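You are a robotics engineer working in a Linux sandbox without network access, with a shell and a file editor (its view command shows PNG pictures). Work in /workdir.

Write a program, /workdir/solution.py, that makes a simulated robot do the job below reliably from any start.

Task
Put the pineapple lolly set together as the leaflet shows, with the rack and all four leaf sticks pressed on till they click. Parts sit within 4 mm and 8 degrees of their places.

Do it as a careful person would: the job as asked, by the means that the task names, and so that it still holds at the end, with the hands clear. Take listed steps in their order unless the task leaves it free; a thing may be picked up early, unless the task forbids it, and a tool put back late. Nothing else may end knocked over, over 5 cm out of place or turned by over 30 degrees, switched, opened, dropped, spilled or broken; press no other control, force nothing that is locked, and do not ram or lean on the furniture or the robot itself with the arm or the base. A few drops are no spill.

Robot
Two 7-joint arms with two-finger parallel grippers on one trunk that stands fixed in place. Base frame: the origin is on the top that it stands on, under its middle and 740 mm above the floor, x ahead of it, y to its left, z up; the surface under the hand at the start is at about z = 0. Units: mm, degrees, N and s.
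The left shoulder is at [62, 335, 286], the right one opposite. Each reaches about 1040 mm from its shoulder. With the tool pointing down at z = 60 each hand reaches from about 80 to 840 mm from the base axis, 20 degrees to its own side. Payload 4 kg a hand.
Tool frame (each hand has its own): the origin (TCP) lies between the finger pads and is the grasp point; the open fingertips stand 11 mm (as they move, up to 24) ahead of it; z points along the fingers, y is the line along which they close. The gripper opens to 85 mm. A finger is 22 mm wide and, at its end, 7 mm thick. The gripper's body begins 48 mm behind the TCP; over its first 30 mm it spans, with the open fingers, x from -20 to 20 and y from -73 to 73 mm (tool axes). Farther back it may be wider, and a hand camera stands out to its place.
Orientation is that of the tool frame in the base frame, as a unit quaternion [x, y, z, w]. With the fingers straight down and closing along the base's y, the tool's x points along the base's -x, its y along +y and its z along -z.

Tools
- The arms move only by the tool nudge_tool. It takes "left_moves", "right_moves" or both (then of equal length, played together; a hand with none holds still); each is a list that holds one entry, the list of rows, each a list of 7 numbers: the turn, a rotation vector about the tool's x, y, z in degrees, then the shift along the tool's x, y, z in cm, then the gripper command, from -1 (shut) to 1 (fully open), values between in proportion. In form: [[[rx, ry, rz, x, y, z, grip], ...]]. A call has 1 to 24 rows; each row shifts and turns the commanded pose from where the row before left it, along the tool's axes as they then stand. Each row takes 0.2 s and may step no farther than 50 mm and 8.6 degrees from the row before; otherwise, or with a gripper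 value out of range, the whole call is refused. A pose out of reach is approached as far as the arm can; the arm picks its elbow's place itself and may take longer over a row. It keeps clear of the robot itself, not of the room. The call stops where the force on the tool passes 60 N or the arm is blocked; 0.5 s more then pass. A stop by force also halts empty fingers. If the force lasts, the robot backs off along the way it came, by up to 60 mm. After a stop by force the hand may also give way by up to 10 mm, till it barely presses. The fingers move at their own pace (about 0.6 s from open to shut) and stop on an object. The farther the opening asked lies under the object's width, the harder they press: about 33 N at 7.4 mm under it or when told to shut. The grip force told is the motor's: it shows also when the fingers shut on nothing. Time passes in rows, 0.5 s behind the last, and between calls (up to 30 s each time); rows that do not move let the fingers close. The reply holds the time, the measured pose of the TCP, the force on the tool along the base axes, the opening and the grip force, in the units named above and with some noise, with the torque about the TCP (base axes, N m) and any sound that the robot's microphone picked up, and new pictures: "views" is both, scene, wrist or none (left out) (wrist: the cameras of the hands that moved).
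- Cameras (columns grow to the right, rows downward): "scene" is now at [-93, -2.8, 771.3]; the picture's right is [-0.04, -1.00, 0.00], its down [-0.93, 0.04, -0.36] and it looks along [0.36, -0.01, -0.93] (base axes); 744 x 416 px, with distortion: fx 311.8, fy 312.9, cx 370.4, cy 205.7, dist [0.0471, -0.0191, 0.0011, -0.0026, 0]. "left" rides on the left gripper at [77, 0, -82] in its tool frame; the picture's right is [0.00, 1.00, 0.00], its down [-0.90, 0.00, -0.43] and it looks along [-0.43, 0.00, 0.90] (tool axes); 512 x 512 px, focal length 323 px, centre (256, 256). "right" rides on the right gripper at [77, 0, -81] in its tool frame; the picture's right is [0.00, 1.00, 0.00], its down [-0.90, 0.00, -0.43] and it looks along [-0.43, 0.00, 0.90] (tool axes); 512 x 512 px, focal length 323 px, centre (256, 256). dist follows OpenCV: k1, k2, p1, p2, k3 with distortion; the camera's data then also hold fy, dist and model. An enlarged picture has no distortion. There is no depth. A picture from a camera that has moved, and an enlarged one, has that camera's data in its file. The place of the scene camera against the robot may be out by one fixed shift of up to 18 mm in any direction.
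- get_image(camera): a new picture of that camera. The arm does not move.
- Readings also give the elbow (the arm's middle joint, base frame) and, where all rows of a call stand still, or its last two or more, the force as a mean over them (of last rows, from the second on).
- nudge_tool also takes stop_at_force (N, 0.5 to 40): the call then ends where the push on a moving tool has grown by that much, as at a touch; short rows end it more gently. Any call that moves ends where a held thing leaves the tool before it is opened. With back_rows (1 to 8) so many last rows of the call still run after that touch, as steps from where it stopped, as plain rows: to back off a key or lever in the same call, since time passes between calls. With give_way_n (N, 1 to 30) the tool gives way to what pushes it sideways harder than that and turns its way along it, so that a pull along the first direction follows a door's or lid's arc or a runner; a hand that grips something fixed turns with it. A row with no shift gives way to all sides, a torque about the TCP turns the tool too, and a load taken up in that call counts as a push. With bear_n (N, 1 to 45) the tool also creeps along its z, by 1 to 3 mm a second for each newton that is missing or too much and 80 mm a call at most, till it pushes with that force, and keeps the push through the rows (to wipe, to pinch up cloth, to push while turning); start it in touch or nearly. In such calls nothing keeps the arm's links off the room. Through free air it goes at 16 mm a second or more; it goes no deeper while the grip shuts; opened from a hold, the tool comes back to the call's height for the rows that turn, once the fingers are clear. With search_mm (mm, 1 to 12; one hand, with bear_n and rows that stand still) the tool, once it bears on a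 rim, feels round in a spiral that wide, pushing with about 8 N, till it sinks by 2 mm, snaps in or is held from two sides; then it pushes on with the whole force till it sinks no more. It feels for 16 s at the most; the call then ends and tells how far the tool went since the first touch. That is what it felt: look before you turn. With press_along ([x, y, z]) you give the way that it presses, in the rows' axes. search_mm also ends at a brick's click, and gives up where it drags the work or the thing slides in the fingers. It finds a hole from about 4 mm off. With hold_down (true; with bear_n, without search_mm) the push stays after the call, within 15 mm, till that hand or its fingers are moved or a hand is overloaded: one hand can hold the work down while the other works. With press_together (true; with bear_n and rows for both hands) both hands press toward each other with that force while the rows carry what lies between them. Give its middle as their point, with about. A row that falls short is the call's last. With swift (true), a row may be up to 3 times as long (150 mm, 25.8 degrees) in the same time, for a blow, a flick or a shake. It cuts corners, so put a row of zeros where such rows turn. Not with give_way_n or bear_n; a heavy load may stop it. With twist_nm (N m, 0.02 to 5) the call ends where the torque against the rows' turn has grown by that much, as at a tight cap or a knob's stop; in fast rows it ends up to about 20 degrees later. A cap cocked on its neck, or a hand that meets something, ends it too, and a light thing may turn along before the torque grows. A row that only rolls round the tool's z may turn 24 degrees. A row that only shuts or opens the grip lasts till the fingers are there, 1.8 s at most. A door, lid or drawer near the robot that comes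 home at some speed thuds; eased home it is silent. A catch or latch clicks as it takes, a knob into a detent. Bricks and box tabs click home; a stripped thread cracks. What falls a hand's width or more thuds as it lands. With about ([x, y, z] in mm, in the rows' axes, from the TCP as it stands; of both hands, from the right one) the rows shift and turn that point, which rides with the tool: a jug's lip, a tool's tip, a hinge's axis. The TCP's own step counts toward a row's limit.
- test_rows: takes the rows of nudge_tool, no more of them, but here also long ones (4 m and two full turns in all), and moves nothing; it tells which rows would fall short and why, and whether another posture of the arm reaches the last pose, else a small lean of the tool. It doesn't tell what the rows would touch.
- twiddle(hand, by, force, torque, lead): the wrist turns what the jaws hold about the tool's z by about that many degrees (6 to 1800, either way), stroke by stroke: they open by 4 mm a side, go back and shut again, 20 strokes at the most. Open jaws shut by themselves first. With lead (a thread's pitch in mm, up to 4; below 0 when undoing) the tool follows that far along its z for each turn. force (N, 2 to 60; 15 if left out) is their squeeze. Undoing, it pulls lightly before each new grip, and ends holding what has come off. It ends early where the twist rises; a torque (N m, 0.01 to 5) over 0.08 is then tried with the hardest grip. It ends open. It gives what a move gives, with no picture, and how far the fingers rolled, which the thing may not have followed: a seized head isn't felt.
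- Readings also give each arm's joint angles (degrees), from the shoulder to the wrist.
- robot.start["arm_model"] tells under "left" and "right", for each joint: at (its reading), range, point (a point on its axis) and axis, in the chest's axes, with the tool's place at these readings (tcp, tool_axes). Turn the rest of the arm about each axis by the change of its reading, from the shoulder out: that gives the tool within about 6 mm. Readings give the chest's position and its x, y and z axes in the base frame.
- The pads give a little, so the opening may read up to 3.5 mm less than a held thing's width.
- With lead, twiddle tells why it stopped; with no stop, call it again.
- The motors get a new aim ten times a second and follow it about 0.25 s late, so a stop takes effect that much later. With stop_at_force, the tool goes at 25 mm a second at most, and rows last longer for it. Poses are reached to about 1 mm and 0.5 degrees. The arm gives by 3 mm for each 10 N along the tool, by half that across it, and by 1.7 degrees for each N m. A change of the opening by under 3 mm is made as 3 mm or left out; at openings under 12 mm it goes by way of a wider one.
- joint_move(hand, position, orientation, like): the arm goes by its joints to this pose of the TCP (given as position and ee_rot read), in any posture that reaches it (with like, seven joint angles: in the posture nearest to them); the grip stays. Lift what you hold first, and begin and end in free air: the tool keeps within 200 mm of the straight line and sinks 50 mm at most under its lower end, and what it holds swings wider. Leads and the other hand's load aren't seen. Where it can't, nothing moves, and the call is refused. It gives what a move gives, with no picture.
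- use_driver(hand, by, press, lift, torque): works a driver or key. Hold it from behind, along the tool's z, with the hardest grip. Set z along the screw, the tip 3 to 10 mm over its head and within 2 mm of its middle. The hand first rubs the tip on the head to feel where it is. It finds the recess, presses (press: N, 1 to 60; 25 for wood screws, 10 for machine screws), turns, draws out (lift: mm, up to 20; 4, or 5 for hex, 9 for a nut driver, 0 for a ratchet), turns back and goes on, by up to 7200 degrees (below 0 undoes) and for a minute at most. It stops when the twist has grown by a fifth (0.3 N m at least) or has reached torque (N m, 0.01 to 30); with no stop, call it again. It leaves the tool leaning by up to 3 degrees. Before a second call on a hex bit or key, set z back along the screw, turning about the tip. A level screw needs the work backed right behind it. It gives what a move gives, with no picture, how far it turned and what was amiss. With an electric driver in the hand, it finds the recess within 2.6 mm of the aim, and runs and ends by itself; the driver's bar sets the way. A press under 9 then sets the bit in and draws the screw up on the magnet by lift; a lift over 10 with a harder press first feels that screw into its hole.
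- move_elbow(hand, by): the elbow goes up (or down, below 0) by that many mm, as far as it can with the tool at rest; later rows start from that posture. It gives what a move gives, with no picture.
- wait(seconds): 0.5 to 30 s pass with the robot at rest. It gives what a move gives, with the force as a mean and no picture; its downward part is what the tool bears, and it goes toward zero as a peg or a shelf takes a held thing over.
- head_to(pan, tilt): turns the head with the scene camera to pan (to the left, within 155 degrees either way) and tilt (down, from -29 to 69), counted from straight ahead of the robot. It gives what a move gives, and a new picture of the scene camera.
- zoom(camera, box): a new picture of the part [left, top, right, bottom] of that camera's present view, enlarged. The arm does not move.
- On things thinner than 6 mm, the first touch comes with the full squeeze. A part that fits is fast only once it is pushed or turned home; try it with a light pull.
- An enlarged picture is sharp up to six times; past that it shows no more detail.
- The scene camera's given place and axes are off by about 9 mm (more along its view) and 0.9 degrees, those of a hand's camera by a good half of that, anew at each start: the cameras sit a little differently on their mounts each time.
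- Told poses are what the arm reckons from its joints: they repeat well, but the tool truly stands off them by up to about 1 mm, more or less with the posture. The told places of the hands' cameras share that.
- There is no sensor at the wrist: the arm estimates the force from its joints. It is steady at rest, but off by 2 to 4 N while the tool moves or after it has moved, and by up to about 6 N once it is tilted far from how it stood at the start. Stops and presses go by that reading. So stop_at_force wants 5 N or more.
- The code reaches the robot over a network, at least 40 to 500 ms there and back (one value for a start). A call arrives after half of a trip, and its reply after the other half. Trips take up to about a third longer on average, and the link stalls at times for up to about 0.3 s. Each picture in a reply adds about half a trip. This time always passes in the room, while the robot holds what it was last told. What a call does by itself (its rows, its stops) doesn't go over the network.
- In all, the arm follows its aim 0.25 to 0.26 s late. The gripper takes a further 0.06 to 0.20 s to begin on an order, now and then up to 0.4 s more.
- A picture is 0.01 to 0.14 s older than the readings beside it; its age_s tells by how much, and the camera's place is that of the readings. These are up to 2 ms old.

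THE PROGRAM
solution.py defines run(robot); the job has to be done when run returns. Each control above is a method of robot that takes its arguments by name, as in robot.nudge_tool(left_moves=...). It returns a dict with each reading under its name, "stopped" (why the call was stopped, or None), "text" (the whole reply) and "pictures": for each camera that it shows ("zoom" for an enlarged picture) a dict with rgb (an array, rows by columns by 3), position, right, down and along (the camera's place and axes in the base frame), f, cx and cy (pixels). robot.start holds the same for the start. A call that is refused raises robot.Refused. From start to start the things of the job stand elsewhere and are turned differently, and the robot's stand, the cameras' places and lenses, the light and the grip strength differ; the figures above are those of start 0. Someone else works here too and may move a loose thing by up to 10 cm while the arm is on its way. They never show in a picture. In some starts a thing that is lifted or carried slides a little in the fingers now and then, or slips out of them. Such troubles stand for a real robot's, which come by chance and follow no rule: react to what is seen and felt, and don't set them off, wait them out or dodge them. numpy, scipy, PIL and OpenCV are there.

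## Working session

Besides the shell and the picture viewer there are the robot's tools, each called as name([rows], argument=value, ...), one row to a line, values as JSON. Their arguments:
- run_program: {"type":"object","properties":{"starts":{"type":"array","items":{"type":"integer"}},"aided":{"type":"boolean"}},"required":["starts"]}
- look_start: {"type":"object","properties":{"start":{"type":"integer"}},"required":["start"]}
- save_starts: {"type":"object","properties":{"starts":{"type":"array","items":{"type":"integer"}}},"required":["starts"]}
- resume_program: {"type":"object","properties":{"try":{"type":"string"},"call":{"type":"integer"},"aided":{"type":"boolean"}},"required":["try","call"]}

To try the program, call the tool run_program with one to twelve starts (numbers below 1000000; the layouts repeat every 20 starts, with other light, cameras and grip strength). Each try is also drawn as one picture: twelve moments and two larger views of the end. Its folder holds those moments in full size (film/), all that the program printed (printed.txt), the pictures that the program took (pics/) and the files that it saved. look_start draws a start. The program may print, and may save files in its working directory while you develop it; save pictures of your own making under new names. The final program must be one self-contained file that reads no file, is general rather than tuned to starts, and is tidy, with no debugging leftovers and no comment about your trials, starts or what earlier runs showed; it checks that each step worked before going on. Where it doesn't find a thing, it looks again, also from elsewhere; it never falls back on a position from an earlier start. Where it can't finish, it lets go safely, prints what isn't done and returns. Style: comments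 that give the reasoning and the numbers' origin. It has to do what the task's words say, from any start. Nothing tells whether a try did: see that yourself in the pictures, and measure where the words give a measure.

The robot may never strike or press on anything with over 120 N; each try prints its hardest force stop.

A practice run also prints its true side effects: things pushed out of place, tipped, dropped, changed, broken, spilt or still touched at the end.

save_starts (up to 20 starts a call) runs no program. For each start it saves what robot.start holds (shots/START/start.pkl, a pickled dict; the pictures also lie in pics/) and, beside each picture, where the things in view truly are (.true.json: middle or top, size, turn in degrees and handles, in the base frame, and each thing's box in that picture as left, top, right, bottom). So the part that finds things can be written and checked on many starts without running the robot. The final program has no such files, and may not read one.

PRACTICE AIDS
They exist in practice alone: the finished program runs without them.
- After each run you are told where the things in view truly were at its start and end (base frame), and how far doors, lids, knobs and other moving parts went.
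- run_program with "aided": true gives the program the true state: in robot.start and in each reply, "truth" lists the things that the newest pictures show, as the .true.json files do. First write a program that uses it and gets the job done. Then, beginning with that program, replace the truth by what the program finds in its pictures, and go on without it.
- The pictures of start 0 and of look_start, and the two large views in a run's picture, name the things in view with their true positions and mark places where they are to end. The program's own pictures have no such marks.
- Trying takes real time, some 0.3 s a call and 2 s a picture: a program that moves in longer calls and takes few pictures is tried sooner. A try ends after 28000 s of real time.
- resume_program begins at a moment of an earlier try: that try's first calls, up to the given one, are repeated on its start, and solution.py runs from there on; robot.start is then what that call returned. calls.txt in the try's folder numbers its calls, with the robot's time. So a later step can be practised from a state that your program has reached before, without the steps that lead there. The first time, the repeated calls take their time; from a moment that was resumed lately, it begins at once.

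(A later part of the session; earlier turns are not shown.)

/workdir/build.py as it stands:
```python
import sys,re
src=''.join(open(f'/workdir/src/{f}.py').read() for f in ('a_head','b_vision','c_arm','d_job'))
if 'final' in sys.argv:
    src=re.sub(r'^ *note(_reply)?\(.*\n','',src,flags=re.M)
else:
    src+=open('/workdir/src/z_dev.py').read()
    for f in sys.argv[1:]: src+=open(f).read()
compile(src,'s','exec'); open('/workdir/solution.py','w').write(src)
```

```bash
cd /workdir && cat src/d_job.py
```

```text
# ---------------------------------------------------------------- the job

OPEN = {'rack': 50.0, 'mould': 60.0, 'stick': 48.0}  # the jaws as they come down round a part
# Leans of the tool against a part's axis, the best first. Near the shoulders only a leaning tool reaches; a stick is
# taken with the camera leant out, so that it sees the stem past the cap.
LEANS = {'rack': (0, 10, 20, 28), 'mould': (0, 15, 25, 33, 40, -15, -25), 'stick': (-20, -28, -12, 0, 10, 20, 28)}
# How high over its seat a part is lined up, with its lower end still clear.
HOVER = {'rack': PEG_TOP - SHOULDER_TOP + 9, 'mould': MOULD_LENGTH + 9, 'stick': STEM_LENGTH + 7}
# A part that lies is taken from the side, well below its rim or cap, which stays free for the other hand:
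# heights along its axis, and its width there.
SIDE_GRASP = {'mould': ((-42, -50), 42.0), 'stick': ((-28, -36), 7.4)}
COMES_AFTER = {'mould': None, 'stick': 'mould'}  # what a hole has before it gets that part
# The room round the hand, as wished for in turn. Its shape is drawn some 3 too large, so the last still fits.
ROOMS = (10, 3, -2)
GUARD = 10  # a stop by force for moves close to things, well over the 4 N that the force reading wanders by


def grasp(kind, part, lean):
    """The tool's pose that takes a part from its top: jaws along the part's y axis, leaning about it."""
    tip = fingertip(GRIP_WIDTH[kind]) * np.cos(np.radians(lean)) + 11 * abs(np.sin(np.radians(lean)))
    # The tips stop 2 short of the rack's disc, and 20 below a mould's rim, which is 11 over the rack. Shutting tips
    # could catch on a cap's dome, so they keep 3 over it: a millimetre each for camera and arm, and one to spare.
    height = tip + {'rack': 2.0, 'mould': -20.0, 'stick': CAP_DOME + 3.0}[kind]
    return part @ frame(height * Z, pointing_down(0, lean))


def before_grasp(kind, part, lean, gap=12.0):
    """The grasp drawn back along the part's axis, until the fingertips are about `gap` short of its top."""
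    pose = grasp(kind, part, lean)
    return shifted(pose, (ABOVE[kind] + 20 + gap - (inverse(part) @ pose)[2, 3]) * part[:3, 2])


def above(pose):
    return shifted(pose, max(80, TALLEST + 40 - pose[2, 3]) * Z)


def side_grasp(kind, part, height, lean, roll, flip):
    """The tool's pose that takes a lying part from above, leant along it and rolled round it.

    The tips go 7 past its axis; less under a roll, which brings one of them nearer to the table.
    """
    axis = part[:3, 2]
    across = turn(axis, roll) @ unit(np.cross(Z, axis))
    along = turn(across, lean) @ np.cross(across, axis)
    past = 7 - abs(roll) / 8
    return framed(carry(part, height * Z) + (past - fingertip(SIDE_GRASP[kind][1])) * along, along, flip * across)


def view_pose(point, axes, distance, row=0.0):
    """The tool's pose with these axes that has `point` that far from the camera, `row` degrees above its axis."""
    pitch = np.radians(CAMERA_PITCH - row)
    return frame(point - axes @ (CAMERA + distance * np.array([-np.sin(pitch), 0, np.cos(pitch)])), axes)


class Job:
    def __init__(self, robot):
        self.robot = robot
        self.hands = [Hand(robot, 'left'), Hand(robot, 'right')]
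        self.stand = self.leaflet = None
        self.peg_seen = False
        self.head_shift = np.zeros(3)  # what the head camera's places need to agree with the wrist camera's
        self.loose = {'rack': [], 'mould': [], 'stick': []}
        self.holders = []
        self.rack_on = False
        self.slots = [None] * 4  # what each hole has got last: None, 'mould' or 'stick'
        self.order = range(4)  # in which the holes are filled
        self.troubles = 0  # since a part last went into its place

    # ---- room to move

    def slot_place(self, slot):
        return carry(self.stand, HOLES[slot])[:2]

    def from_stand(self, place):
        return np.linalg.norm(place[:2] - self.stand[:2, 3])

    def obstacles(self, but=None):
        """Everything on the table as upright cylinders (x, y, radius, top), except the parts at `but`."""
        things = [(*self.stand[:2, 3], STAND_RADIUS, SEATED['rack'] if self.rack_on else FOOT_TOP)]
        things += [(*place, HOLDER_RADIUS, HOLDER_TOP) for place in self.holders]
        parts = [(kind, place, WAITING[kind]) for kind, places in self.loose.items() for place in places]
        parts += [(kind, self.slot_place(slot), SEATED[kind]) for slot, kind in enumerate(self.slots) if kind]
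        parts.append(('hub', self.stand[:2, 3], PEG_TOP))
        for kind, place, height in parts:
            if but is None or np.linalg.norm(place - but[:2]) > 15:
                shapes = {'rack': [(RACK_RADIUS, 0), (HUB_RADIUS, HUB_HEIGHT)], 'mould': [(RIM_RADIUS, 0)],
                          'stick': [(CAP_RADIUS, CAP_DOME), (CROWN_RADIUS, CROWN_HEIGHT)],
                          'hub': [(HUB_RADIUS, 0)]}[kind]
                things += [(*place, radius, height + top) for radius, top in shapes]
        # The robot's own mast and the columns that carry its shoulders.
        things += [(0, 0, 60, 900)] + [(*hand.chain.points[0, :2], 50, 330) for hand in self.hands]
        return np.array(things)

    def clearance(self, points, but=None):
        """The least distance of these points from the things, the leaflet, and the walls behind and on the right."""
        things = self.obstacles(but)
        beside = np.linalg.norm(points[:, None, :2] - things[:, :2], axis=2) - things[:, 2]
        gap = np.maximum(beside, points[:, 2:] - things[:, 3]).min()
        local = carry(inverse(self.leaflet), points)
        sheet = np.maximum(local @ unit(np.array([-LEAFLET_TOP, 0, LEAFLET_DEPTH])) - 10,
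                           abs(local[:, 1]) - LEAFLET_HALF - 15)
        return min(gap, sheet.min(), LEAFLET_DEPTH - 15 - local[:, 0].max(), points[:, 1].min() - RIGHT_WALL)

    def yaws(self, hand, place, offsets=(45, 60, 30, 75, 90, 18, *range(105, 345, 15), 5)):
        """Tool yaws at a place, as offsets from the arm's heading; unless given, the easiest for the wrist first."""
        return [hand.chain.heading(place) + hand.chain.sign * offset for offset in offsets]

    def hands_for(self, place):
        """The empty hands that may work at a place, the one on that side first.

        Within 220 of a shoulder there is no room for the other arm. Once a camera is calibrated, a hand without that
        is left out.
        """
        ready = [hand for hand in self.hands if hand.mount is not None] or self.hands
        free = [hand for hand in ready
                if not hand.kind and np.linalg.norm(place[:2] - self.other(hand).chain.shoulder[:2]) > 220]
        return sorted(free, key=lambda hand: -hand.chain.sign * (place[1] - self.stand[1, 3]))

    def other(self, hand):
        return self.hands[1 - self.hands.index(hand)]

    def park(self, hand):
        """Out of the other hand's way and the head's view. A wall keeps the right hand near its shoulder's line."""
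        if hand.parked:
            return
        middle = 0.0 if self.stand is None else self.stand[1, 3]
        side = max(middle + 390, 400) if hand.side == 'left' else np.clip(middle - 380, -400, -325)
        hand.rise()
        hand.swing(frame([360, side, PARK_HEIGHT], pointing_down(self.yaws(hand, [360, side])[0])))
        hand.parked = True

    def park_both(self):
        for hand in sorted(self.hands, key=lambda hand: hand.pose[2, 3]):
            self.park(hand)

    # ---- finding things

    def known_shapes(self, kind, margin):
        """What has a part's colour without being a loose part: the leaflet's drawings, and parts seated or held."""
        sheet = [[share * LEAFLET_DEPTH, side * (LEAFLET_HALF + 15), share * LEAFLET_TOP]
                 for share in np.linspace(0.01, 1, 12) for side in np.linspace(-1, 1, 13)]
        poses = [hand.pose @ hand.held for hand in self.hands if hand.kind == kind]
        if kind == 'rack':
            poses += [upright(self.stand[:2, 3], SEATED[kind])] * self.rack_on
        else:
            poses += [upright(self.slot_place(slot), SEATED[kind])
                      for slot, last in enumerate(self.slots) if last in (kind, 'stick')]
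        return [carry(self.leaflet, sheet)] + [shape for pose in poses for shape in part_shapes(kind, pose, margin)]

    def places_in(self, picture, kind, height, margin):
        patches = colour_patches(picture, kind, self.known_shapes(kind, margin))
        return [picture.at_height(patch.mean(0), height)[:2] for patch in patches]

    def survey(self):
        """With the arms aside, find the stand, the leaflet and the loose parts with the head camera."""
        self.park_both()
        pan, tilt = ((8, 63), (8, 63), (-6, 58), (22, 58))[self.troubles % 4]
        wide = Picture(self.robot.head_to(pan=pan, tilt=tilt)['pictures']['scene'])
        middle = wide.project(TABLE_MIDDLE)
        half = wide.size * 0.29  # some 1200 by 650 of the table, which is nearly all of it
        box = [int(value) for value in (*(middle - half).clip(0), *np.minimum(middle + half, wide.size))]
        picture = Picture(self.robot.zoom(camera='scene', box=box)['pictures']['zoom'])
        picture.pose = shifted(picture.pose, self.head_shift)
        if (leaflet := find_leaflet(picture)) is not None:
            self.leaflet = leaflet
        kind = 'rack' if self.rack_on else 'stand'
        near, reach = (self.stand[:2, 3], 130) if self.peg_seen else (TABLE_MIDDLE, 330)
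        places = round_places(picture, kind, near, reach, SEATED.get(kind, FOOT_TOP), step=2.5)
        if places and (self.stand is None or self.from_stand(places[0]) > 20):
            self.stand = upright(places[0], FOOT_TOP, 0 if self.stand is None else yaw_of(self.stand))
        if self.stand is None or self.leaflet is None:
            raise Trouble('the stand and the leaflet are not both in sight')
        for kind, rise in (('rack', 0), ('mould', -30), ('stick', 8)):  # from its origin to the middle of what shows
            # The head camera is too far off to tell parts on the set from those seated in it.
            self.loose[kind] = [place for place in self.places_in(picture, kind, WAITING[kind] + rise, 18)
                                if not self.rack_on or self.from_stand(place) > STAND_RADIUS + 5]
        self.holders = self.holders or list(self.loose['stick'])
        note('survey', self.stand, self.leaflet, self.loose)

    def go_to_see(self, hand, point, distance, row=12.0, lean=0.0, offset=45.0):
        """Bring the camera over a point, with the hand above everything on the table. Returns whether it could."""
        for extra in (0, 40, 80):
            for yaw in self.yaws(hand, point, offset + np.array([0, 20, -20, 40])):
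                pose = view_pose(point, pointing_down(yaw, lean), distance + extra, row)
                pose[2, 3] = max(pose[2, 3], TALLEST + 40)
                if self.clearance(carry(pose, hand_shape(85))) > 15 and hand.chain.posture(pose) is not None:
                    self.park(self.other(hand))
                    hand.rise(min(pose[2, 3], TRAVEL_HEIGHT))
                    hand.swing(pose)
                    return True
        return False

    def viewer(self, point, *view, **options):
        """The first hand that gets its camera over a point, or None."""
        return next((hand for hand in self.hands_for(point) if self.go_to_see(hand, point, *view, **options)), None)

    def look_round(self, point):
        """Wrist pictures of a point from two or three sides."""
        for hand in self.hands_for(point):
            hand.grip(85)
            pictures = [hand.look() for offset in (25, 90, 155) if self.go_to_see(hand, point, 225, 3, offset=offset)]
            if len(pictures) > 1:
                return pictures
        raise Trouble(f'no hand can look round {point[:2].round()}')

    def search(self, kind):
        """Go over the table with the wrist cameras for a part that is hidden from the head."""
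        middle = self.stand[1, 3]
        for x, y in ((400, 0), (150, 0), (400, -220), (170, -220), (300, -430), (400, 220), (170, 220), (300, 430)):
            hand = self.viewer(np.array([x, max(middle + y, RIGHT_WALL + 110), 25.0]), 290, 8)
            if hand and (places := self.places_in(hand.look(), kind, 25.0, 8)):
                self.loose[kind] = places
                return
        raise Trouble(f'no loose {kind} is to be found')

    def calibrate(self, hand, place, height):
        """Find how the wrist camera sits on its mount, from views of the rack: turned, raised and leant."""
        views, rack = [], None
        for offset, distance, row, lean in ((35, 240, 8, 0), (35, 310, 8, 0), (100, 250, 12, 0), (165, 260, 8, 0),
                                            (45, 250, 12, 22)):
            if not self.go_to_see(hand, np.append(place, height), distance, row, lean, offset):
                continue
            picture = hand.look()
            places = round_places(picture, 'rack', place, 50 if views else 130, height)
            if not places:
                raise Trouble('the rack is not where it was seen')
            yaw = rack_yaw(picture, upright(places[0], height))
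            if views:
                yaw = yaw_of(rack) + wrapped(yaw - yaw_of(rack), 90)
            pose, support = fit([picture], 'rack', upright(places[0], height, yaw), (10, 10, 15, 2, 2, 10),
                                reaches=(8, 6, 4, 2, 1))
            note('calibrate', pose, support)
            if support > 0.4:
                views.append((picture, find_edges(picture, 'rack', pose, 1.0, False)))
                rack = upright(pose[:2, 3], height, yaw_of(pose))
                place = rack[:2, 3]
        if len(views) < 4:
            raise Trouble('too few clear views of the rack')
        mount, rack, left_over = fit_mount(views, rack)
        note('mount', hand.side, mount, rack, left_over)
        if left_over > 1.2:  # pixels
            raise Trouble('the rack did not keep still between the views')
        hand.mount = mount
        return rack

    def see_stand(self, hand, picture, reach):
        """Bring the bare stand's pose up to date: the foot tells where it is, and the peg how it is turned."""
        for place in [self.stand[:2, 3], *round_places(picture, 'stand', self.stand[:2, 3], reach, FOOT_TOP)]:
            foot, support = fit([picture], 'stand', upright(place, FOOT_TOP), STANDING)
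            if support < 0.3:
                continue
            pose, support = find_peg(hand.closer(picture, np.append(foot[:2, 3], 57), 50), foot[:2, 3])
            note('peg', pose, support)
            if support > 0.55:
                self.stand, self.peg_seen = pose, True
                return
        raise Trouble('the stand and its peg are not to be made out')

    def see_set(self, pictures):
        """Bring the stand's pose up to date from the rack on it. Returns the rack as it was measured."""
        pose, support = fit(pictures, 'rack', shifted(self.stand, (SEATED['rack'] - FOOT_TOP) * Z), RACK_FLAT)
< truncated lines 264-450 >
...ker.move(before_grasp(kind, part, lean), step=5, force=GUARD)
        giver.grip(0)
        giver.check_hold()
        seen, support = fit([taker.look()], kind, part, (3, 3, 2, 2, 2, 0.01), whole=True)
        note('held', kind, inverse(part) @ seen, seen, support)
        part = seen if support > 0.3 else part
        taker.close_on(kind, part, grasp(kind, part, lean), GRIP_WIDTH[kind])
        taker.source = giver.source
        giver.let_go()
        giver.move(stepped(giver.aim, [0, 0, -70, 0, 0, 0]), step=15)
        self.park(giver)
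        taker.swing(shifted(self.look_pose(kind, taker.held, self.place_for(taker, slot)), 20 * Z))
        return taker

    def locate(self, kind, near):
        """The pose of a loose part that is not simply standing where it was seen."""
        point = np.append(near, 40)
        for _ in range(3):
            pictures = self.look_round(point)
            others = [pose for pose in find_standing(pictures[0], kind, point, 150, WAITING[kind])
                      if np.linalg.norm(pose[:2, 3] - point[:2]) > 45]
            known = self.known_shapes(kind, 4) + [shape for pose in others for shape in part_shapes(kind, pose, 4)]
            part, cover = find_fallen(pictures, kind, point, known)
            if part is None:
                break
            earlier, point = point, carry(part, HALF_WAY[kind] * Z)
            if np.linalg.norm(point - earlier) < 60:  # else it was near the pictures' edges, and may have been cut off
                if cover > 0.5:
                    return part
                break
        raise Trouble(f'the {kind} is not where it was seen')

    def fetch(self, kind, slot):
        """Pick up a loose part. Returns the hand that has it."""
        places = self.loose[kind]
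        # Whatever lies on the set goes first; else they are taken from left to right, like the holes. One that keeps
        # giving trouble waits until its neighbours have made room.
        order = sorted(range(len(places)),
                       key=lambda i: (self.from_stand(places[i]) > STAND_RADIUS + 20, -places[i][1]))
        index = order[self.troubles // 4 % len(order)]

        def standing(picture, part, reach=25):
            return next(iter(find_standing(picture, kind, part[:2, 3], reach, WAITING[kind])), None)

        def leaning(picture, part):
            slack = (3, 3, 1, 1, 1, 3 if kind == 'rack' else 0.01)
            pose, support = fit([picture], kind, part, slack, reaches=(4, 2.5, 1.5, 1), whole=tilt_of(part) > 30)
            note('standing', kind, pose, support)
            return pose if support > 0.25 else None

        part, see = upright(places[index], WAITING[kind]), standing
        way = self.from_stand(places[index]) > STAND_RADIUS + 20 and self.choose(self.top_grasps(kind, part, slot))
        if way:  # a first look from high up, as the head's places are out by up to 30
            self.come_over(way[0], grasp(kind, spun(part, way[1]), way[2]))
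            part = standing(way[0].look(), part, reach=45)
        if not way or part is None:
            part, see = self.locate(kind, places[index]), leaning
        places[index] = part[:2, 3]
        if kind == 'stick' and see is standing and self.holders:
            self.holders[np.argmin([np.linalg.norm(place - part[:2, 3]) for place in self.holders])] = part[:2, 3]
        by_top = self.top_grasps(kind, part, slot) if tilt_of(part) < 80 else ()
        by_side = self.side_grasps(kind, part) if kind != 'rack' and tilt_of(part) > 40 else ()
        take = self.choose(itertools.chain((partial(self.take_by_top, kind, part, see, *way) for way in by_top),
                                           (partial(self.take_by_side, kind, part, *way) for way in by_side)))
        if take is None:
            raise Trouble(f'no hand can take the {kind} at {part[:2, 3].round()}')
        hand = take()
        del places[index]
        return hand

    def put_back(self, hand):
        """Lower the held part to where it came from until it rests on something, and let go."""
        self.park(self.other(hand))
        part = hand.pose @ hand.held
        over = upright(hand.source, self.carry_height(hand.kind), yaw_of(part)) @ inverse(hand.held)
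        if hand.holds_from_side():
            over = frame([*hand.source, TRAVEL_HEIGHT], pointing_down(self.yaws(hand, hand.source)[0]))
        hand.rise()
        hand.move(over, within=15)
        hand.advance(shifted(over, (15 - over[2, 3]) * Z), 4, force=6)
        hand.let_go()
        hand.rise()

    # ---- putting it in

    def place_for(self, hand, slot):
        target = self.plan_place(hand, hand.kind, hand.held, slot)
        if target is None:
            raise Trouble(f'the {hand.side} hand does not reach the seat of the {hand.kind}')
        return target

    def see_held(self, hand, picture):
        """Bring the part's pose in the fingers up to date."""
        hand.check_hold()
        pose, support = fit_held(picture, hand.kind, hand.pose @ hand.held, hand.pose)
        note('held', hand.kind, inverse(hand.pose @ hand.held) @ pose, pose, support)
        if support < 0.25:
            raise Trouble(f'the {hand.kind} is not to be made out in the fingers')
        hand.held = inverse(hand.pose) @ pose

    def see_seat(self, hand, slot, picture, target, close):
        """The part's pose in its seat, brought up to date from this picture."""
        if hand.kind == 'rack' and close:  # the peg is hidden, but the foot shows through the holes
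            foot, support = fit([picture], 'stand', self.stand, STANDING, reaches=(3, 1.5, 1))
            note('seat', foot, support)
            if support < 0.12:
                raise Trouble('the stand is not where it was')
            # Two short arcs tell that it is still there, but tell its place less well than the peg did.
            return upright(foot[:2, 3], SEATED['rack'], yaw_of(target)) if support > 0.3 else target
        if hand.kind == 'rack':
            self.see_stand(hand, picture, 110)
            yaw = yaw_of(target) + wrapped(yaw_of(self.stand) - yaw_of(target), 90)
            return upright(self.stand[:2, 3], SEATED['rack'], yaw)
        self.see_set([picture])
        place = self.slot_place(slot)
        if hand.kind == 'stick':  # the mould has a millimetre of play in its hole
            mould, support = fit([picture], 'mould', upright(place, SEATED['mould']), STANDING, reaches=(3, 1.5, 1))
            note('standing', 'mould', mould, support)
            if support < 0.25:
                raise Trouble('the mould for the stick is not open to view')
            place = mould[:2, 3]
        return upright(place, SEATED[hand.kind], yaw_of(target))

    def line_up(self, hand, slot):
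        """Bring the held part just over its seat. Returns the part's pose once it is home."""
        kind = hand.kind
        hand.move(shifted(hand.aim, max(self.carry_height(kind) - (hand.pose @ hand.held)[2, 3], 0) * Z), step=20)
        hand.check_hold()
        target = self.place_for(hand, slot)
        self.park(self.other(hand))
        hand.travel(self.look_pose(kind, hand.held, target))
        picture = hand.look()
        self.see_held(hand, picture)
        target = self.see_seat(hand, slot, picture, target, close=False)
        hand.move(shifted(target, (self.carry_height(kind) - target[2, 3]) * Z) @ inverse(hand.held))
        for _ in range(4):
            hand.move(shifted(target, HOVER[kind] * Z) @ inverse(hand.held), step=5, force=GUARD)
            picture = hand.look()
            self.see_held(hand, picture)
            target = self.see_seat(hand, slot, picture, target, close=True)
            distance, angle = apart(hand.pose @ hand.held, shifted(target, HOVER[kind] * Z))
            note('hover', distance, angle)
            if distance < 3 and angle < 3:  # the arm does no better than a millimetre, and the chamfers take the rest
                return target
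            if np.linalg.norm((hand.pose @ hand.held - target)[:2, 3]) > 12:  # too far to go at this height
                break
        raise Trouble(f'the {kind} does not stay in line with its seat')

    def press(self, hand, home, stopped):
        """Press a rack or a stick down, harder each time, until it clicks. Returns whether it did."""
        short = lambda: hand.pose[2, 3] - home[2, 3]
        clicked = not stopped and hand.advance(shifted(home, -12 * Z), 1, force=10)[1]
        if not clicked and short() > 3:
            hand.check_hold()
            clicked = hand.feel()
        for force in (16, 24, 34):  # push fits take 30 N at the most
            if clicked or short() > 12:
                break
            hand.check_hold()
            clicked = hand.advance(shifted(hand.aim, -20 * Z), 1, force=force)[1]
        return clicked

    def put(self, hand, slot):
        """Put the held part into its seat. One that was taken from a seat only needs setting straight and pressing."""
        kind, part = hand.kind, hand.pose @ hand.held
        resting = [each for each in self.free_slots(kind) if np.linalg.norm(part[:3, 3] - self.seat(kind, each)) < 9]
        if resting:
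            slot, target = resting[0], frame(self.seat(kind, resting[0]), turn(Z, yaw_of(part)))
        else:
            target = self.line_up(hand, slot)
        home = target @ inverse(hand.held)
        stopped, clicked = hand.advance(shifted(home, 6 * Z), 4, force=6)
        hand.check_hold()
        if kind != 'mould':
            clicked = clicked or self.press(hand, home, stopped)
        elif not stopped:
            hand.advance(shifted(home, -10 * Z), 1.5, force=5)
        hand.check_hold()
        short = hand.pose[2, 3] - home[2, 3]  # this reads within 2.5 mm for parts that are home
        note('left', short, clicked)
        if not clicked and short > (3 if resting else 8):
            raise Trouble(f'the {kind} did not go down into its seat')
        hand.let_go()
        # A part that stays flush and silent under the hardest press, from a second grasp too, had clicked already.
        if not (clicked or resting or kind == 'mould'):
            raise Trouble(f'the {kind} did not click')
        if kind == 'rack':
            # The leaflet fills two neighbouring holes and then the other two, alike with moulds and with sticks.
            self.rack_on, self.order = True, sorted(range(4), key=lambda each: -self.slot_place(each)[1])
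        else:
            self.slots[slot] = kind
        self.troubles = 0
        hand.rise()

    # ---- the whole

    def free_slots(self, kind):
        """The seats that wait for this kind of part."""
        if kind == 'rack':
            return [] if self.rack_on else [None]
        return [slot for slot in self.order if self.slots[slot] == COMES_AFTER[kind]]

    def next_kind(self):
        return next((kind for kind in ('rack', 'mould', 'stick') if self.free_slots(kind)), None)

    def prepare(self):
        """Calibrate the wrist cameras on the rack, one while it waits and one once it is on; and see the peg's turn."""
        if all(hand.mount is None for hand in self.hands):
            rough = self.loose['rack'][0]
            shift = self.calibrate(self.hands_for(rough)[0], rough, WAITING['rack'])[:2, 3] - rough
            if np.linalg.norm(shift) > 45:  # more than the head camera is out by
                raise Trouble('the rack has been moved')
            self.head_shift[:2] = shift
            self.leaflet, self.stand = shifted(self.leaflet, self.head_shift), shifted(self.stand, self.head_shift)
            self.holders = [place + shift for place in self.holders]
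            self.loose = {each: [place + shift for place in places] for each, places in self.loose.items()}
        if not self.peg_seen:
            hand = self.viewer(np.append(self.stand[:2, 3], 50), 215, 6, offset=45 + 30 * (self.troubles % 3))
            if hand is None:
                raise Trouble('the stand is out of reach')
            self.see_stand(hand, hand.look(), 120)
        for hand in self.hands:
            if self.rack_on and hand.mount is None:
                self.calibrate(hand, self.stand[:2, 3], SEATED['rack'])

    def step(self, kind):
        slot = self.free_slots(kind)[0]
        hand = next((hand for hand in self.hands if hand.kind), None)
        if hand is None:
            if not self.loose[kind]:
                self.search(kind)
            self.prepare()
            hand = self.fetch(kind, slot)
        if hand.holds_from_side():
            hand = self.hand_over(hand, slot)
        self.put(hand, slot)

    def take_stock(self):
        """Get the hands clear, and see afresh how things stand."""
        for hand in self.hands:
            hand.play([np.zeros(6)])
            hand.aim = hand.pose
        for hand in sorted(self.hands, key=lambda hand: hand.holds()):
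            if not hand.holds() and hand.opening < 30:
                hand.let_go()
            hand.rise()
        self.survey()
        if self.rack_on and all(hand.mount is not None for hand in self.hands):
            self.inspect()
        for hand in self.hands:
            # A hold that has failed three times is given up for a fresh one.
            if hand.kind and (self.troubles % 3 == 0 or hand.kind != self.next_kind()):
                self.put_back(hand)
                self.survey()

    def work(self):
        """Put parts in until a look at the set finds nothing amiss or trouble persists. Returns the last trouble."""
        last, in_hand, checks = None, False, 0
        for _ in range(40):  # nine parts, and ample room for mishaps
            try:
                if not in_hand:
                    self.take_stock()
                    in_hand = True
                if self.next_kind():
                    self.step(self.next_kind())
                    continue
                self.inspect()
                checks += 1
                if not self.next_kind() or checks == 4:
                    break
            except (Trouble, ValueError) as trouble:  # the latter from a fit that finds no sense in its picture
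                note('trouble', trouble)
                last, in_hand, self.troubles = trouble, False, self.troubles + 1
                if self.troubles > 8:
                    break
        return last

    def run(self):
        last = self.work()
        for hand in self.hands:
            try:
                if hand.holds():
                    self.put_back(hand)
                self.park(hand)
            except Trouble as trouble:
                print(f'The {hand.side} hand did not get clear: {trouble}.')
        note('done', self.rack_on, self.slots)
        if self.next_kind():
            racks, moulds, sticks = int(not self.rack_on), self.slots.count(None), 4 - self.slots.count('stick')
            print(f'Not done: {racks} rack, {moulds} moulds and {sticks} sticks are not in place ({last}).')


def run(robot):
    Job(robot).run()
```

```bash
cd /workdir && sed -n 258,455p src/d_job.py
```

```text
                return
        raise Trouble('the stand and its peg are not to be made out')

    def see_set(self, pictures):
        """Bring the stand's pose up to date from the rack on it. Returns the rack as it was measured."""
        pose, support = fit(pictures, 'rack', shifted(self.stand, (SEATED['rack'] - FOOT_TOP) * Z), RACK_FLAT)
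        note('set', pose, support)
        if support < 0.5 or self.from_stand(pose[:2, 3]) > 4:
            found = find_standing(pictures[0], 'rack', self.stand[:2, 3], 110, SEATED['rack'])
            if not found and support < 0.2:
                raise Trouble('the set is not where it was')
            pose = found[0] if found else pose
        self.stand = upright(pose[:2, 3], FOOT_TOP, yaw_of(self.stand) + wrapped(yaw_of(pose) - yaw_of(self.stand), 90))
        return pose

    def inspect(self):
        """Look the set over from several sides. What is on it without sitting right counts as loose from then on."""
        pictures = self.look_round(np.append(self.stand[:2, 3], SEATED['mould']))
        rack = self.see_set(pictures)
        for slot, kind in enumerate(self.slots):
            if kind is None:
                continue
            seat = upright(self.slot_place(slot), SEATED[kind] + rack[2, 3] - SEATED['rack'])
            top = carry(seat, 19.5 * spokes(40))  # on the rim or the cap; a stick that lies there may hide a rim
            filled = np.nanmean([sample(np.maximum(picture.mask[kind], picture.mask['stick']),
                                        picture.project(top)[None]) for picture in pictures])
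            pose, support = fit(pictures, kind, seat, (6, 6, 5, 0.01, 0.01, 0.01), reaches=(7, 5, 3, 1.5, 1))
            off = pose[:3, 3] - seat[:3, 3]
            note('inspect', kind, off, filled, support)
            # The play in a hole is under 2 mm and the task allows 4.
            if filled < 0.4 or kind == 'stick' and (support < 0.25 or np.linalg.norm(off[:2]) > 3.2 or off[2] > 3.2):
                self.slots[slot] = COMES_AFTER[kind]
        for kind in ('mould', 'stick'):
            strays = [place for picture in pictures for place in self.places_in(picture, kind, 65.0, 6)]
            for place in strays:  # seen from two sides at least, and new
                if (self.from_stand(place) < STAND_RADIUS + 45
                        and sum(np.linalg.norm(place - each) < 45 for each in strays) > 1
                        and all(np.linalg.norm(place - each) > 45 for each in self.loose[kind])):
                    self.loose[kind].append(place)
        note('inspected', self.slots, self.loose)

    # ---- taking a part

    def seat(self, kind, slot):
        return np.append(self.stand[:2, 3] if kind == 'rack' else self.slot_place(slot), SEATED[kind])

    def carry_height(self, kind):
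        """The height of a part's origin that takes its lower end over what stands on the table."""
        return BELOW[kind] + (TALLEST if 'stick' in self.slots else WAITING['stick'] + CROWN_HEIGHT) + 15

    def look_pose(self, kind, held, target):
        """Where the hand waits with its part above the other things, and its camera sees the seat past that part."""
        pose = shifted(target @ inverse(held), (self.carry_height(kind) - target[2, 3]) * Z)
        # The held part fills the picture from its lower end down; what is to be seen lies some degrees above that.
        point, radius, beyond = {'rack': (np.append(self.stand[:2, 3], PEG_TOP), RACK_RADIUS, 6),
                                 'mould': (np.append(self.stand[:2, 3], SEATED['rack']), MOULD_BODY[-1, 1], 13),
                                 'stick': (target[:3, 3], 0, 9)}[kind]
        end = carry(held, -BELOW[kind] * Z) + radius * X - CAMERA
        row = min(CAMERA_PITCH + np.degrees(np.arctan2(end[0], end[2])) + beyond, 31)
        near, far = (view_pose(point, pose[:3, :3], distance, row)[:3, 3] for distance in (0, 1))
        return frame(near + (far - near) * (pose[2, 3] - near[2]) / (far - near)[2], pose[:3, :3])

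    def plan_place(self, hand, kind, held, slot):
        """The part's pose in its seat, turned so that the arm reaches it and the fingers find room; or None."""
        seat, shape = self.seat(kind, slot), hand_shape(GRIP_WIDTH[kind] + 12)
        lower_end = (RACK_RADIUS if kind == 'rack' else CAP_RADIUS) * spokes(12) - BELOW[kind] * Z
        yaws = [yaw - yaw_of(inverse(held)) for yaw in self.yaws(hand, seat)]
        if kind == 'rack':
            yaws = [yaw + wrapped(yaw_of(self.stand) - yaw, 90) for yaw in yaws]
        for room in (5, 1):
            for yaw in yaws:
                target = frame(seat, turn(Z, yaw))
                poses = [target @ inverse(held), self.look_pose(kind, held, target)]
                load = carry(poses[1] @ held, lower_end)
                if (self.clearance(carry(poses[0], shape), but=seat) > room
                        and self.clearance(np.vstack([carry(poses[1], shape), load])) > room
                        and all(hand.chain.posture(pose) is not None for pose in poses)):
                    return target
        return None

    def top_grasps(self, kind, part, slot):
        """Hand, yaw and lean of the ways to take a part by its top that also reach its seat, the roomiest first."""
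        shape, place = hand_shape(OPEN[kind]), part[:2, 3]
        ways = itertools.product(ROOMS, self.hands_for(place), LEANS[kind])
        # A camera that is leant out sees a mould's rim edge-on and measures it less well, so that comes last.
        for room, hand, lean in sorted(ways, key=lambda way: kind == 'mould' and way[2] < 0):
            for yaw in self.yaws(hand, place):
                turned = spun(part, yaw)
                pose, before = grasp(kind, turned, lean), before_grasp(kind, turned, lean, gap=55)
                points = np.vstack([carry(pose, shape), carry(before, shape)])
                if (points[:, 2].min() > TRAY_FLOOR + 1 and self.clearance(points, but=place) > room
                        and all(hand.chain.posture(each) is not None for each in (pose, before, above(pose)))):
                    held = inverse(pose) @ (part if kind == 'rack' else turned)
                    if self.plan_place(hand, kind, held, slot) is not None:
                        yield hand, yaw, lean
                        break
                    if kind != 'rack':  # a round part goes in at any yaw, so another one will do no better
                        break

    def side_grasps(self, kind, part):
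        """Hand and tool pose of the ways to take a lying mould or stick from the side, the roomiest first."""
        heights, width = SIDE_GRASP[kind]
        shape, place = hand_shape(width + 16), part[:2, 3]
        floor = min(points[:, 2].min() for points in part_shapes(kind, part))
        for room, roll, hand in itertools.product(ROOMS, (0, 18, -18, 32, -32), self.hands_for(place)):
            for lean, height, flip in itertools.product((0, -15, 15, -30, -42), heights, (1, -1)):
                pose = side_grasp(kind, part, height, lean, roll, flip)
                points = carry(pose, shape)
                if (points[:, 2].min() > floor + 1 and self.clearance(points, but=place) > room
                        and all(hand.chain.posture(each) is not None for each in (pose, above(pose)))):
                    yield hand, pose
                    break

    def choose(self, ways):
        """The best way, or None. One trouble may be chance; after more of them the later ways get their turn."""
        wanted = max(self.troubles - 1, 0)
        found = list(itertools.islice(ways, wanted + 1))
        return found[wanted % len(found)] if found else None

    def come_over(self, hand, pose):
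        """Swing to high over a grasp."""
        goal = above(pose)
        if apart(hand.pose, goal)[0] > 40 or apart(hand.pose, goal)[1] > 30:
            self.park(self.other(hand))
            hand.rise(goal[2, 3])
            hand.swing(goal)

    def take_by_top(self, kind, part, see, hand, yaw, lean):
        """`see` finds the part again in a picture near its last pose: someone may have moved it in the meantime."""
        self.come_over(hand, grasp(kind, spun(part, yaw), lean))
        hand.opening = OPEN[kind]
        hand.move(before_grasp(kind, spun(part, yaw), lean, gap=55))
        for _ in range(3):
            hand.move(before_grasp(kind, spun(part, yaw), lean), step=5, force=GUARD)
            earlier, part = part, see(hand.look(), part)
            if part is None:
                raise Trouble(f'the {kind} is no longer where it was seen')
            if apart(earlier, part)[0] < 3:
                break
        turned = spun(part, yaw)
        hand.close_on(kind, part if kind == 'rack' else turned, grasp(kind, turned, lean), GRIP_WIDTH[kind])
        return hand

    def take_by_side(self, kind, part, hand, pose):
        """Take a fallen mould or stick from the side, and lift it clear."""
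        width = SIDE_GRASP[kind][1]
        self.come_over(hand, pose)
        hand.opening = width + 16
        hand.move(stepped(pose, [0, 0, -45, 0, 0, 0]), step=5, force=GUARD)
        hand.close_on(kind, part, pose, width)
        # The jaws have put the part's axis in their middle plane.
        hand.held = framed(hand.held[:3, 3] * [1, 0, 1], unit(hand.held[:3, 2] * [1, 0, 1]), Y)
        hand.rise(step=15)
        hand.check_hold()
        return hand

    def plan_hand_over(self, giver, slot):
        """Both tools lean outward, with the part between them and its top toward the taker.

        Returns the giver's pose, and the spin of the part and the lean with which the other hand takes it.
        """
        kind, taker, shape = giver.kind, self.other(giver), hand_shape(OPEN[giver.kind])
        giving = carry(inverse(giver.held), hand_shape(giver.width + 13))  # in the part's frame
        for lean in LEANS[kind]:
            if self.plan_place(taker, kind, inverse(grasp(kind, np.eye(4), lean)), slot) is None:
                continue
            spins = [spin for spin in (90, -90, 60, -60, 120, -120, 30, -30, 150, -150, 0, 180)
                     if cKDTree(giving).query(carry(grasp(kind, upright((0, 0), 0, spin), lean), shape))[0].min() > 11]
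            for x, outward, tilt in itertools.product((330, 270, 390), (90, 65, 115), (45, 30, 60)):
                across = np.cross(turn(Z, giver.chain.sign * outward) @ X, Z)
                place = [x, np.clip(self.stand[1, 3], -30, 100), 230.0]
                part = min((framed(place, turn(across, tilt) @ Z, flip * across) for flip in (1, -1)),
                           key=lambda pose: (pose @ inverse(giver.held))[2, 2])  # the giver comes from above
                given = part @ inverse(giver.held)
                if not spins or self.clearance(carry(part, giving)) < 15 or giver.chain.posture(given) is None:
                    continue
                for spin in spins:
                    taken = stepped(part, [0, 0, 0, 0, 0, spin])
                    if all(taker.chain.posture(pose) is not None and self.clearance(carry(pose, shape)) > 15
                           for pose in (grasp(kind, taken, lean), before_grasp(kind, taken, lean, gap=70))):
                        return given, spin, lean
        raise Trouble(f'the hands find no way to pass the {kind}')

    def hand_over(self, giver, slot):
        """Pass a part that is held from the side to the other hand, which takes it from its top as usual."""
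        kind, taker = giver.kind, self.other(giver)
        given, spin, lean = self.plan_hand_over(giver, slot)
        self.park(taker)
        taker.grip(OPEN[kind])
        giver.swing(given)
        part = stepped(given @ giver.held, [0, 0, 0, 0, 0, spin])
        taker.swing(before_grasp(kind, part, lean, gap=70))
        taker.move(before_grasp(kind, part, lean), step=5, force=GUARD)
        giver.grip(0)
        giver.check_hold()
        seen, support = fit([taker.look()], kind, part, (3, 3, 2, 2, 2, 0.01), whole=True)
        note('held', kind, inverse(part) @ seen, seen, support)
        part = seen if support > 0.3 else part
```

```bash
cd /workdir && python3 build.py final && awk 'length>120' solution.py; grep -n "note" solution.py; cp solution.py tmp/solution_final_4.py; wc -l solution.py; ls runs/047_start1135; cat runs/047_start1135/printed.txt | tail -30
```

```text
1589 solution.py
calls.txt
film
film.png
moves.txt
pics
printed.txt
solution.py
#118 done TESTDROP mould 0 [ 182. -296.  158.]
#121 trouble the mould has left the fingers
#204 done TESTDROP stick 1 [245. -11. 228.]
#208 trouble the stick has left the fingers
#276 done TESTDROP stick 1 [ 267. -114.  229.]
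#280 trouble the stick has left the fingers
#306 trouble no hand can take the stick at [ 251. -211.]
#332 trouble no hand can take the stick at [ 252. -211.]
#358 trouble no hand can take the stick at [ 251. -211.]
#384 trouble no hand can take the stick at [ 251. -211.]
#410 trouble no hand can take the stick at [ 251. -211.]
#436 trouble no hand can take the stick at [ 251. -211.]
#462 trouble no hand can take the stick at [ 251. -211.]
#489 trouble no hand can take the stick at [ 252. -211.]
#491 done True [stick stick mould stick]
Not done: 0 rack, 0 moulds and 1 sticks are not in place (no hand can take the stick at [ 252. -211.]).
real 430 s cpu 19
```

```bash
cd /workdir && ls runs/047_start1135/pics | tail -12; grep -n "fallen" runs/047_start1135/moves.txt | tail -5; sed -n 1,200p src/x_drop.py; cat tmp/cfg.py; cat runs/047_start1114/printed.txt
```

```text
524_left.json
524_left.png
526_left.json
526_left.png
532_right.json
532_right.png
534_right.json
534_right.png
536_right.json
536_right.png
540_scene.json
540_scene.png

# ---- practice only: open the fingers on the way, to try the recovery
import zlib
_D = {}
_line_up, _move = Job.line_up, Hand.move
def _lu(self, hand, slot):
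    if 'rng' not in _D:
        _D['rng'] = np.random.default_rng(zlib.crc32(self.robot.start['pictures']['scene']['rgb'].tobytes()) + SEED); _D['done'] = set()
    key = (hand.kind, slot); _D['at'] = None
    if key not in _D['done']:
        _D['done'].add(key)
        if _D['rng'].random() < P_DROP[hand.kind]: _D['at'] = int(_D['rng'].choice(PHASES)); _D['share'] = _D['rng'].uniform(0.1, 1)
    _D['n'] = 0
    try: return _line_up(self, hand, slot)
    finally: _D['at'] = None
def _mv(self, goal, *a, **k):
    if self.kind and _D.get('at') is not None:
        if _D['n'] == _D['at']:
            s = self.aim; f = _D['share']
            _move(self, frame(s[:3, 3] + f * (goal[:3, 3] - s[:3, 3]), s[:3, :3] @ turn(turn_of(s[:3, :3].T @ goal[:3, :3]), f)), *a, **k)
            note('done', 'TESTDROP', self.kind, _D['at'], self.pose[:3, 3].round()); self.grip(self.width + 6); self.grip(0)
        _D['n'] += 1
    return _move(self, goal, *a, **k)
Job.line_up, Hand.move = _lu, _mv

SEED=5; PHASES=[0,0,1]; P_DROP={'rack':0.25,'mould':0.18,'stick':0.18}
#67 done TESTDROP mould 0 [175. 295. 130.]
#70 trouble the mould has left the fingers
#92 trouble the left arm refused a move: it found no way there; nothing moved
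#113 trouble the left arm refused a move: it found no way there; nothing moved
#144 trouble the left arm refused a move: it found no way there; nothing moved
#191 trouble the mould is no longer where it was seen
#268 done TESTDROP stick 0 [ 285. -126.  152.]
#271 trouble the stick has left the fingers
#313 done TESTDROP stick 0 [ 362. -127.  196.]
#316 trouble the stick has left the fingers
#396 done True [stick stick stick stick]
real 349 s cpu 11
```

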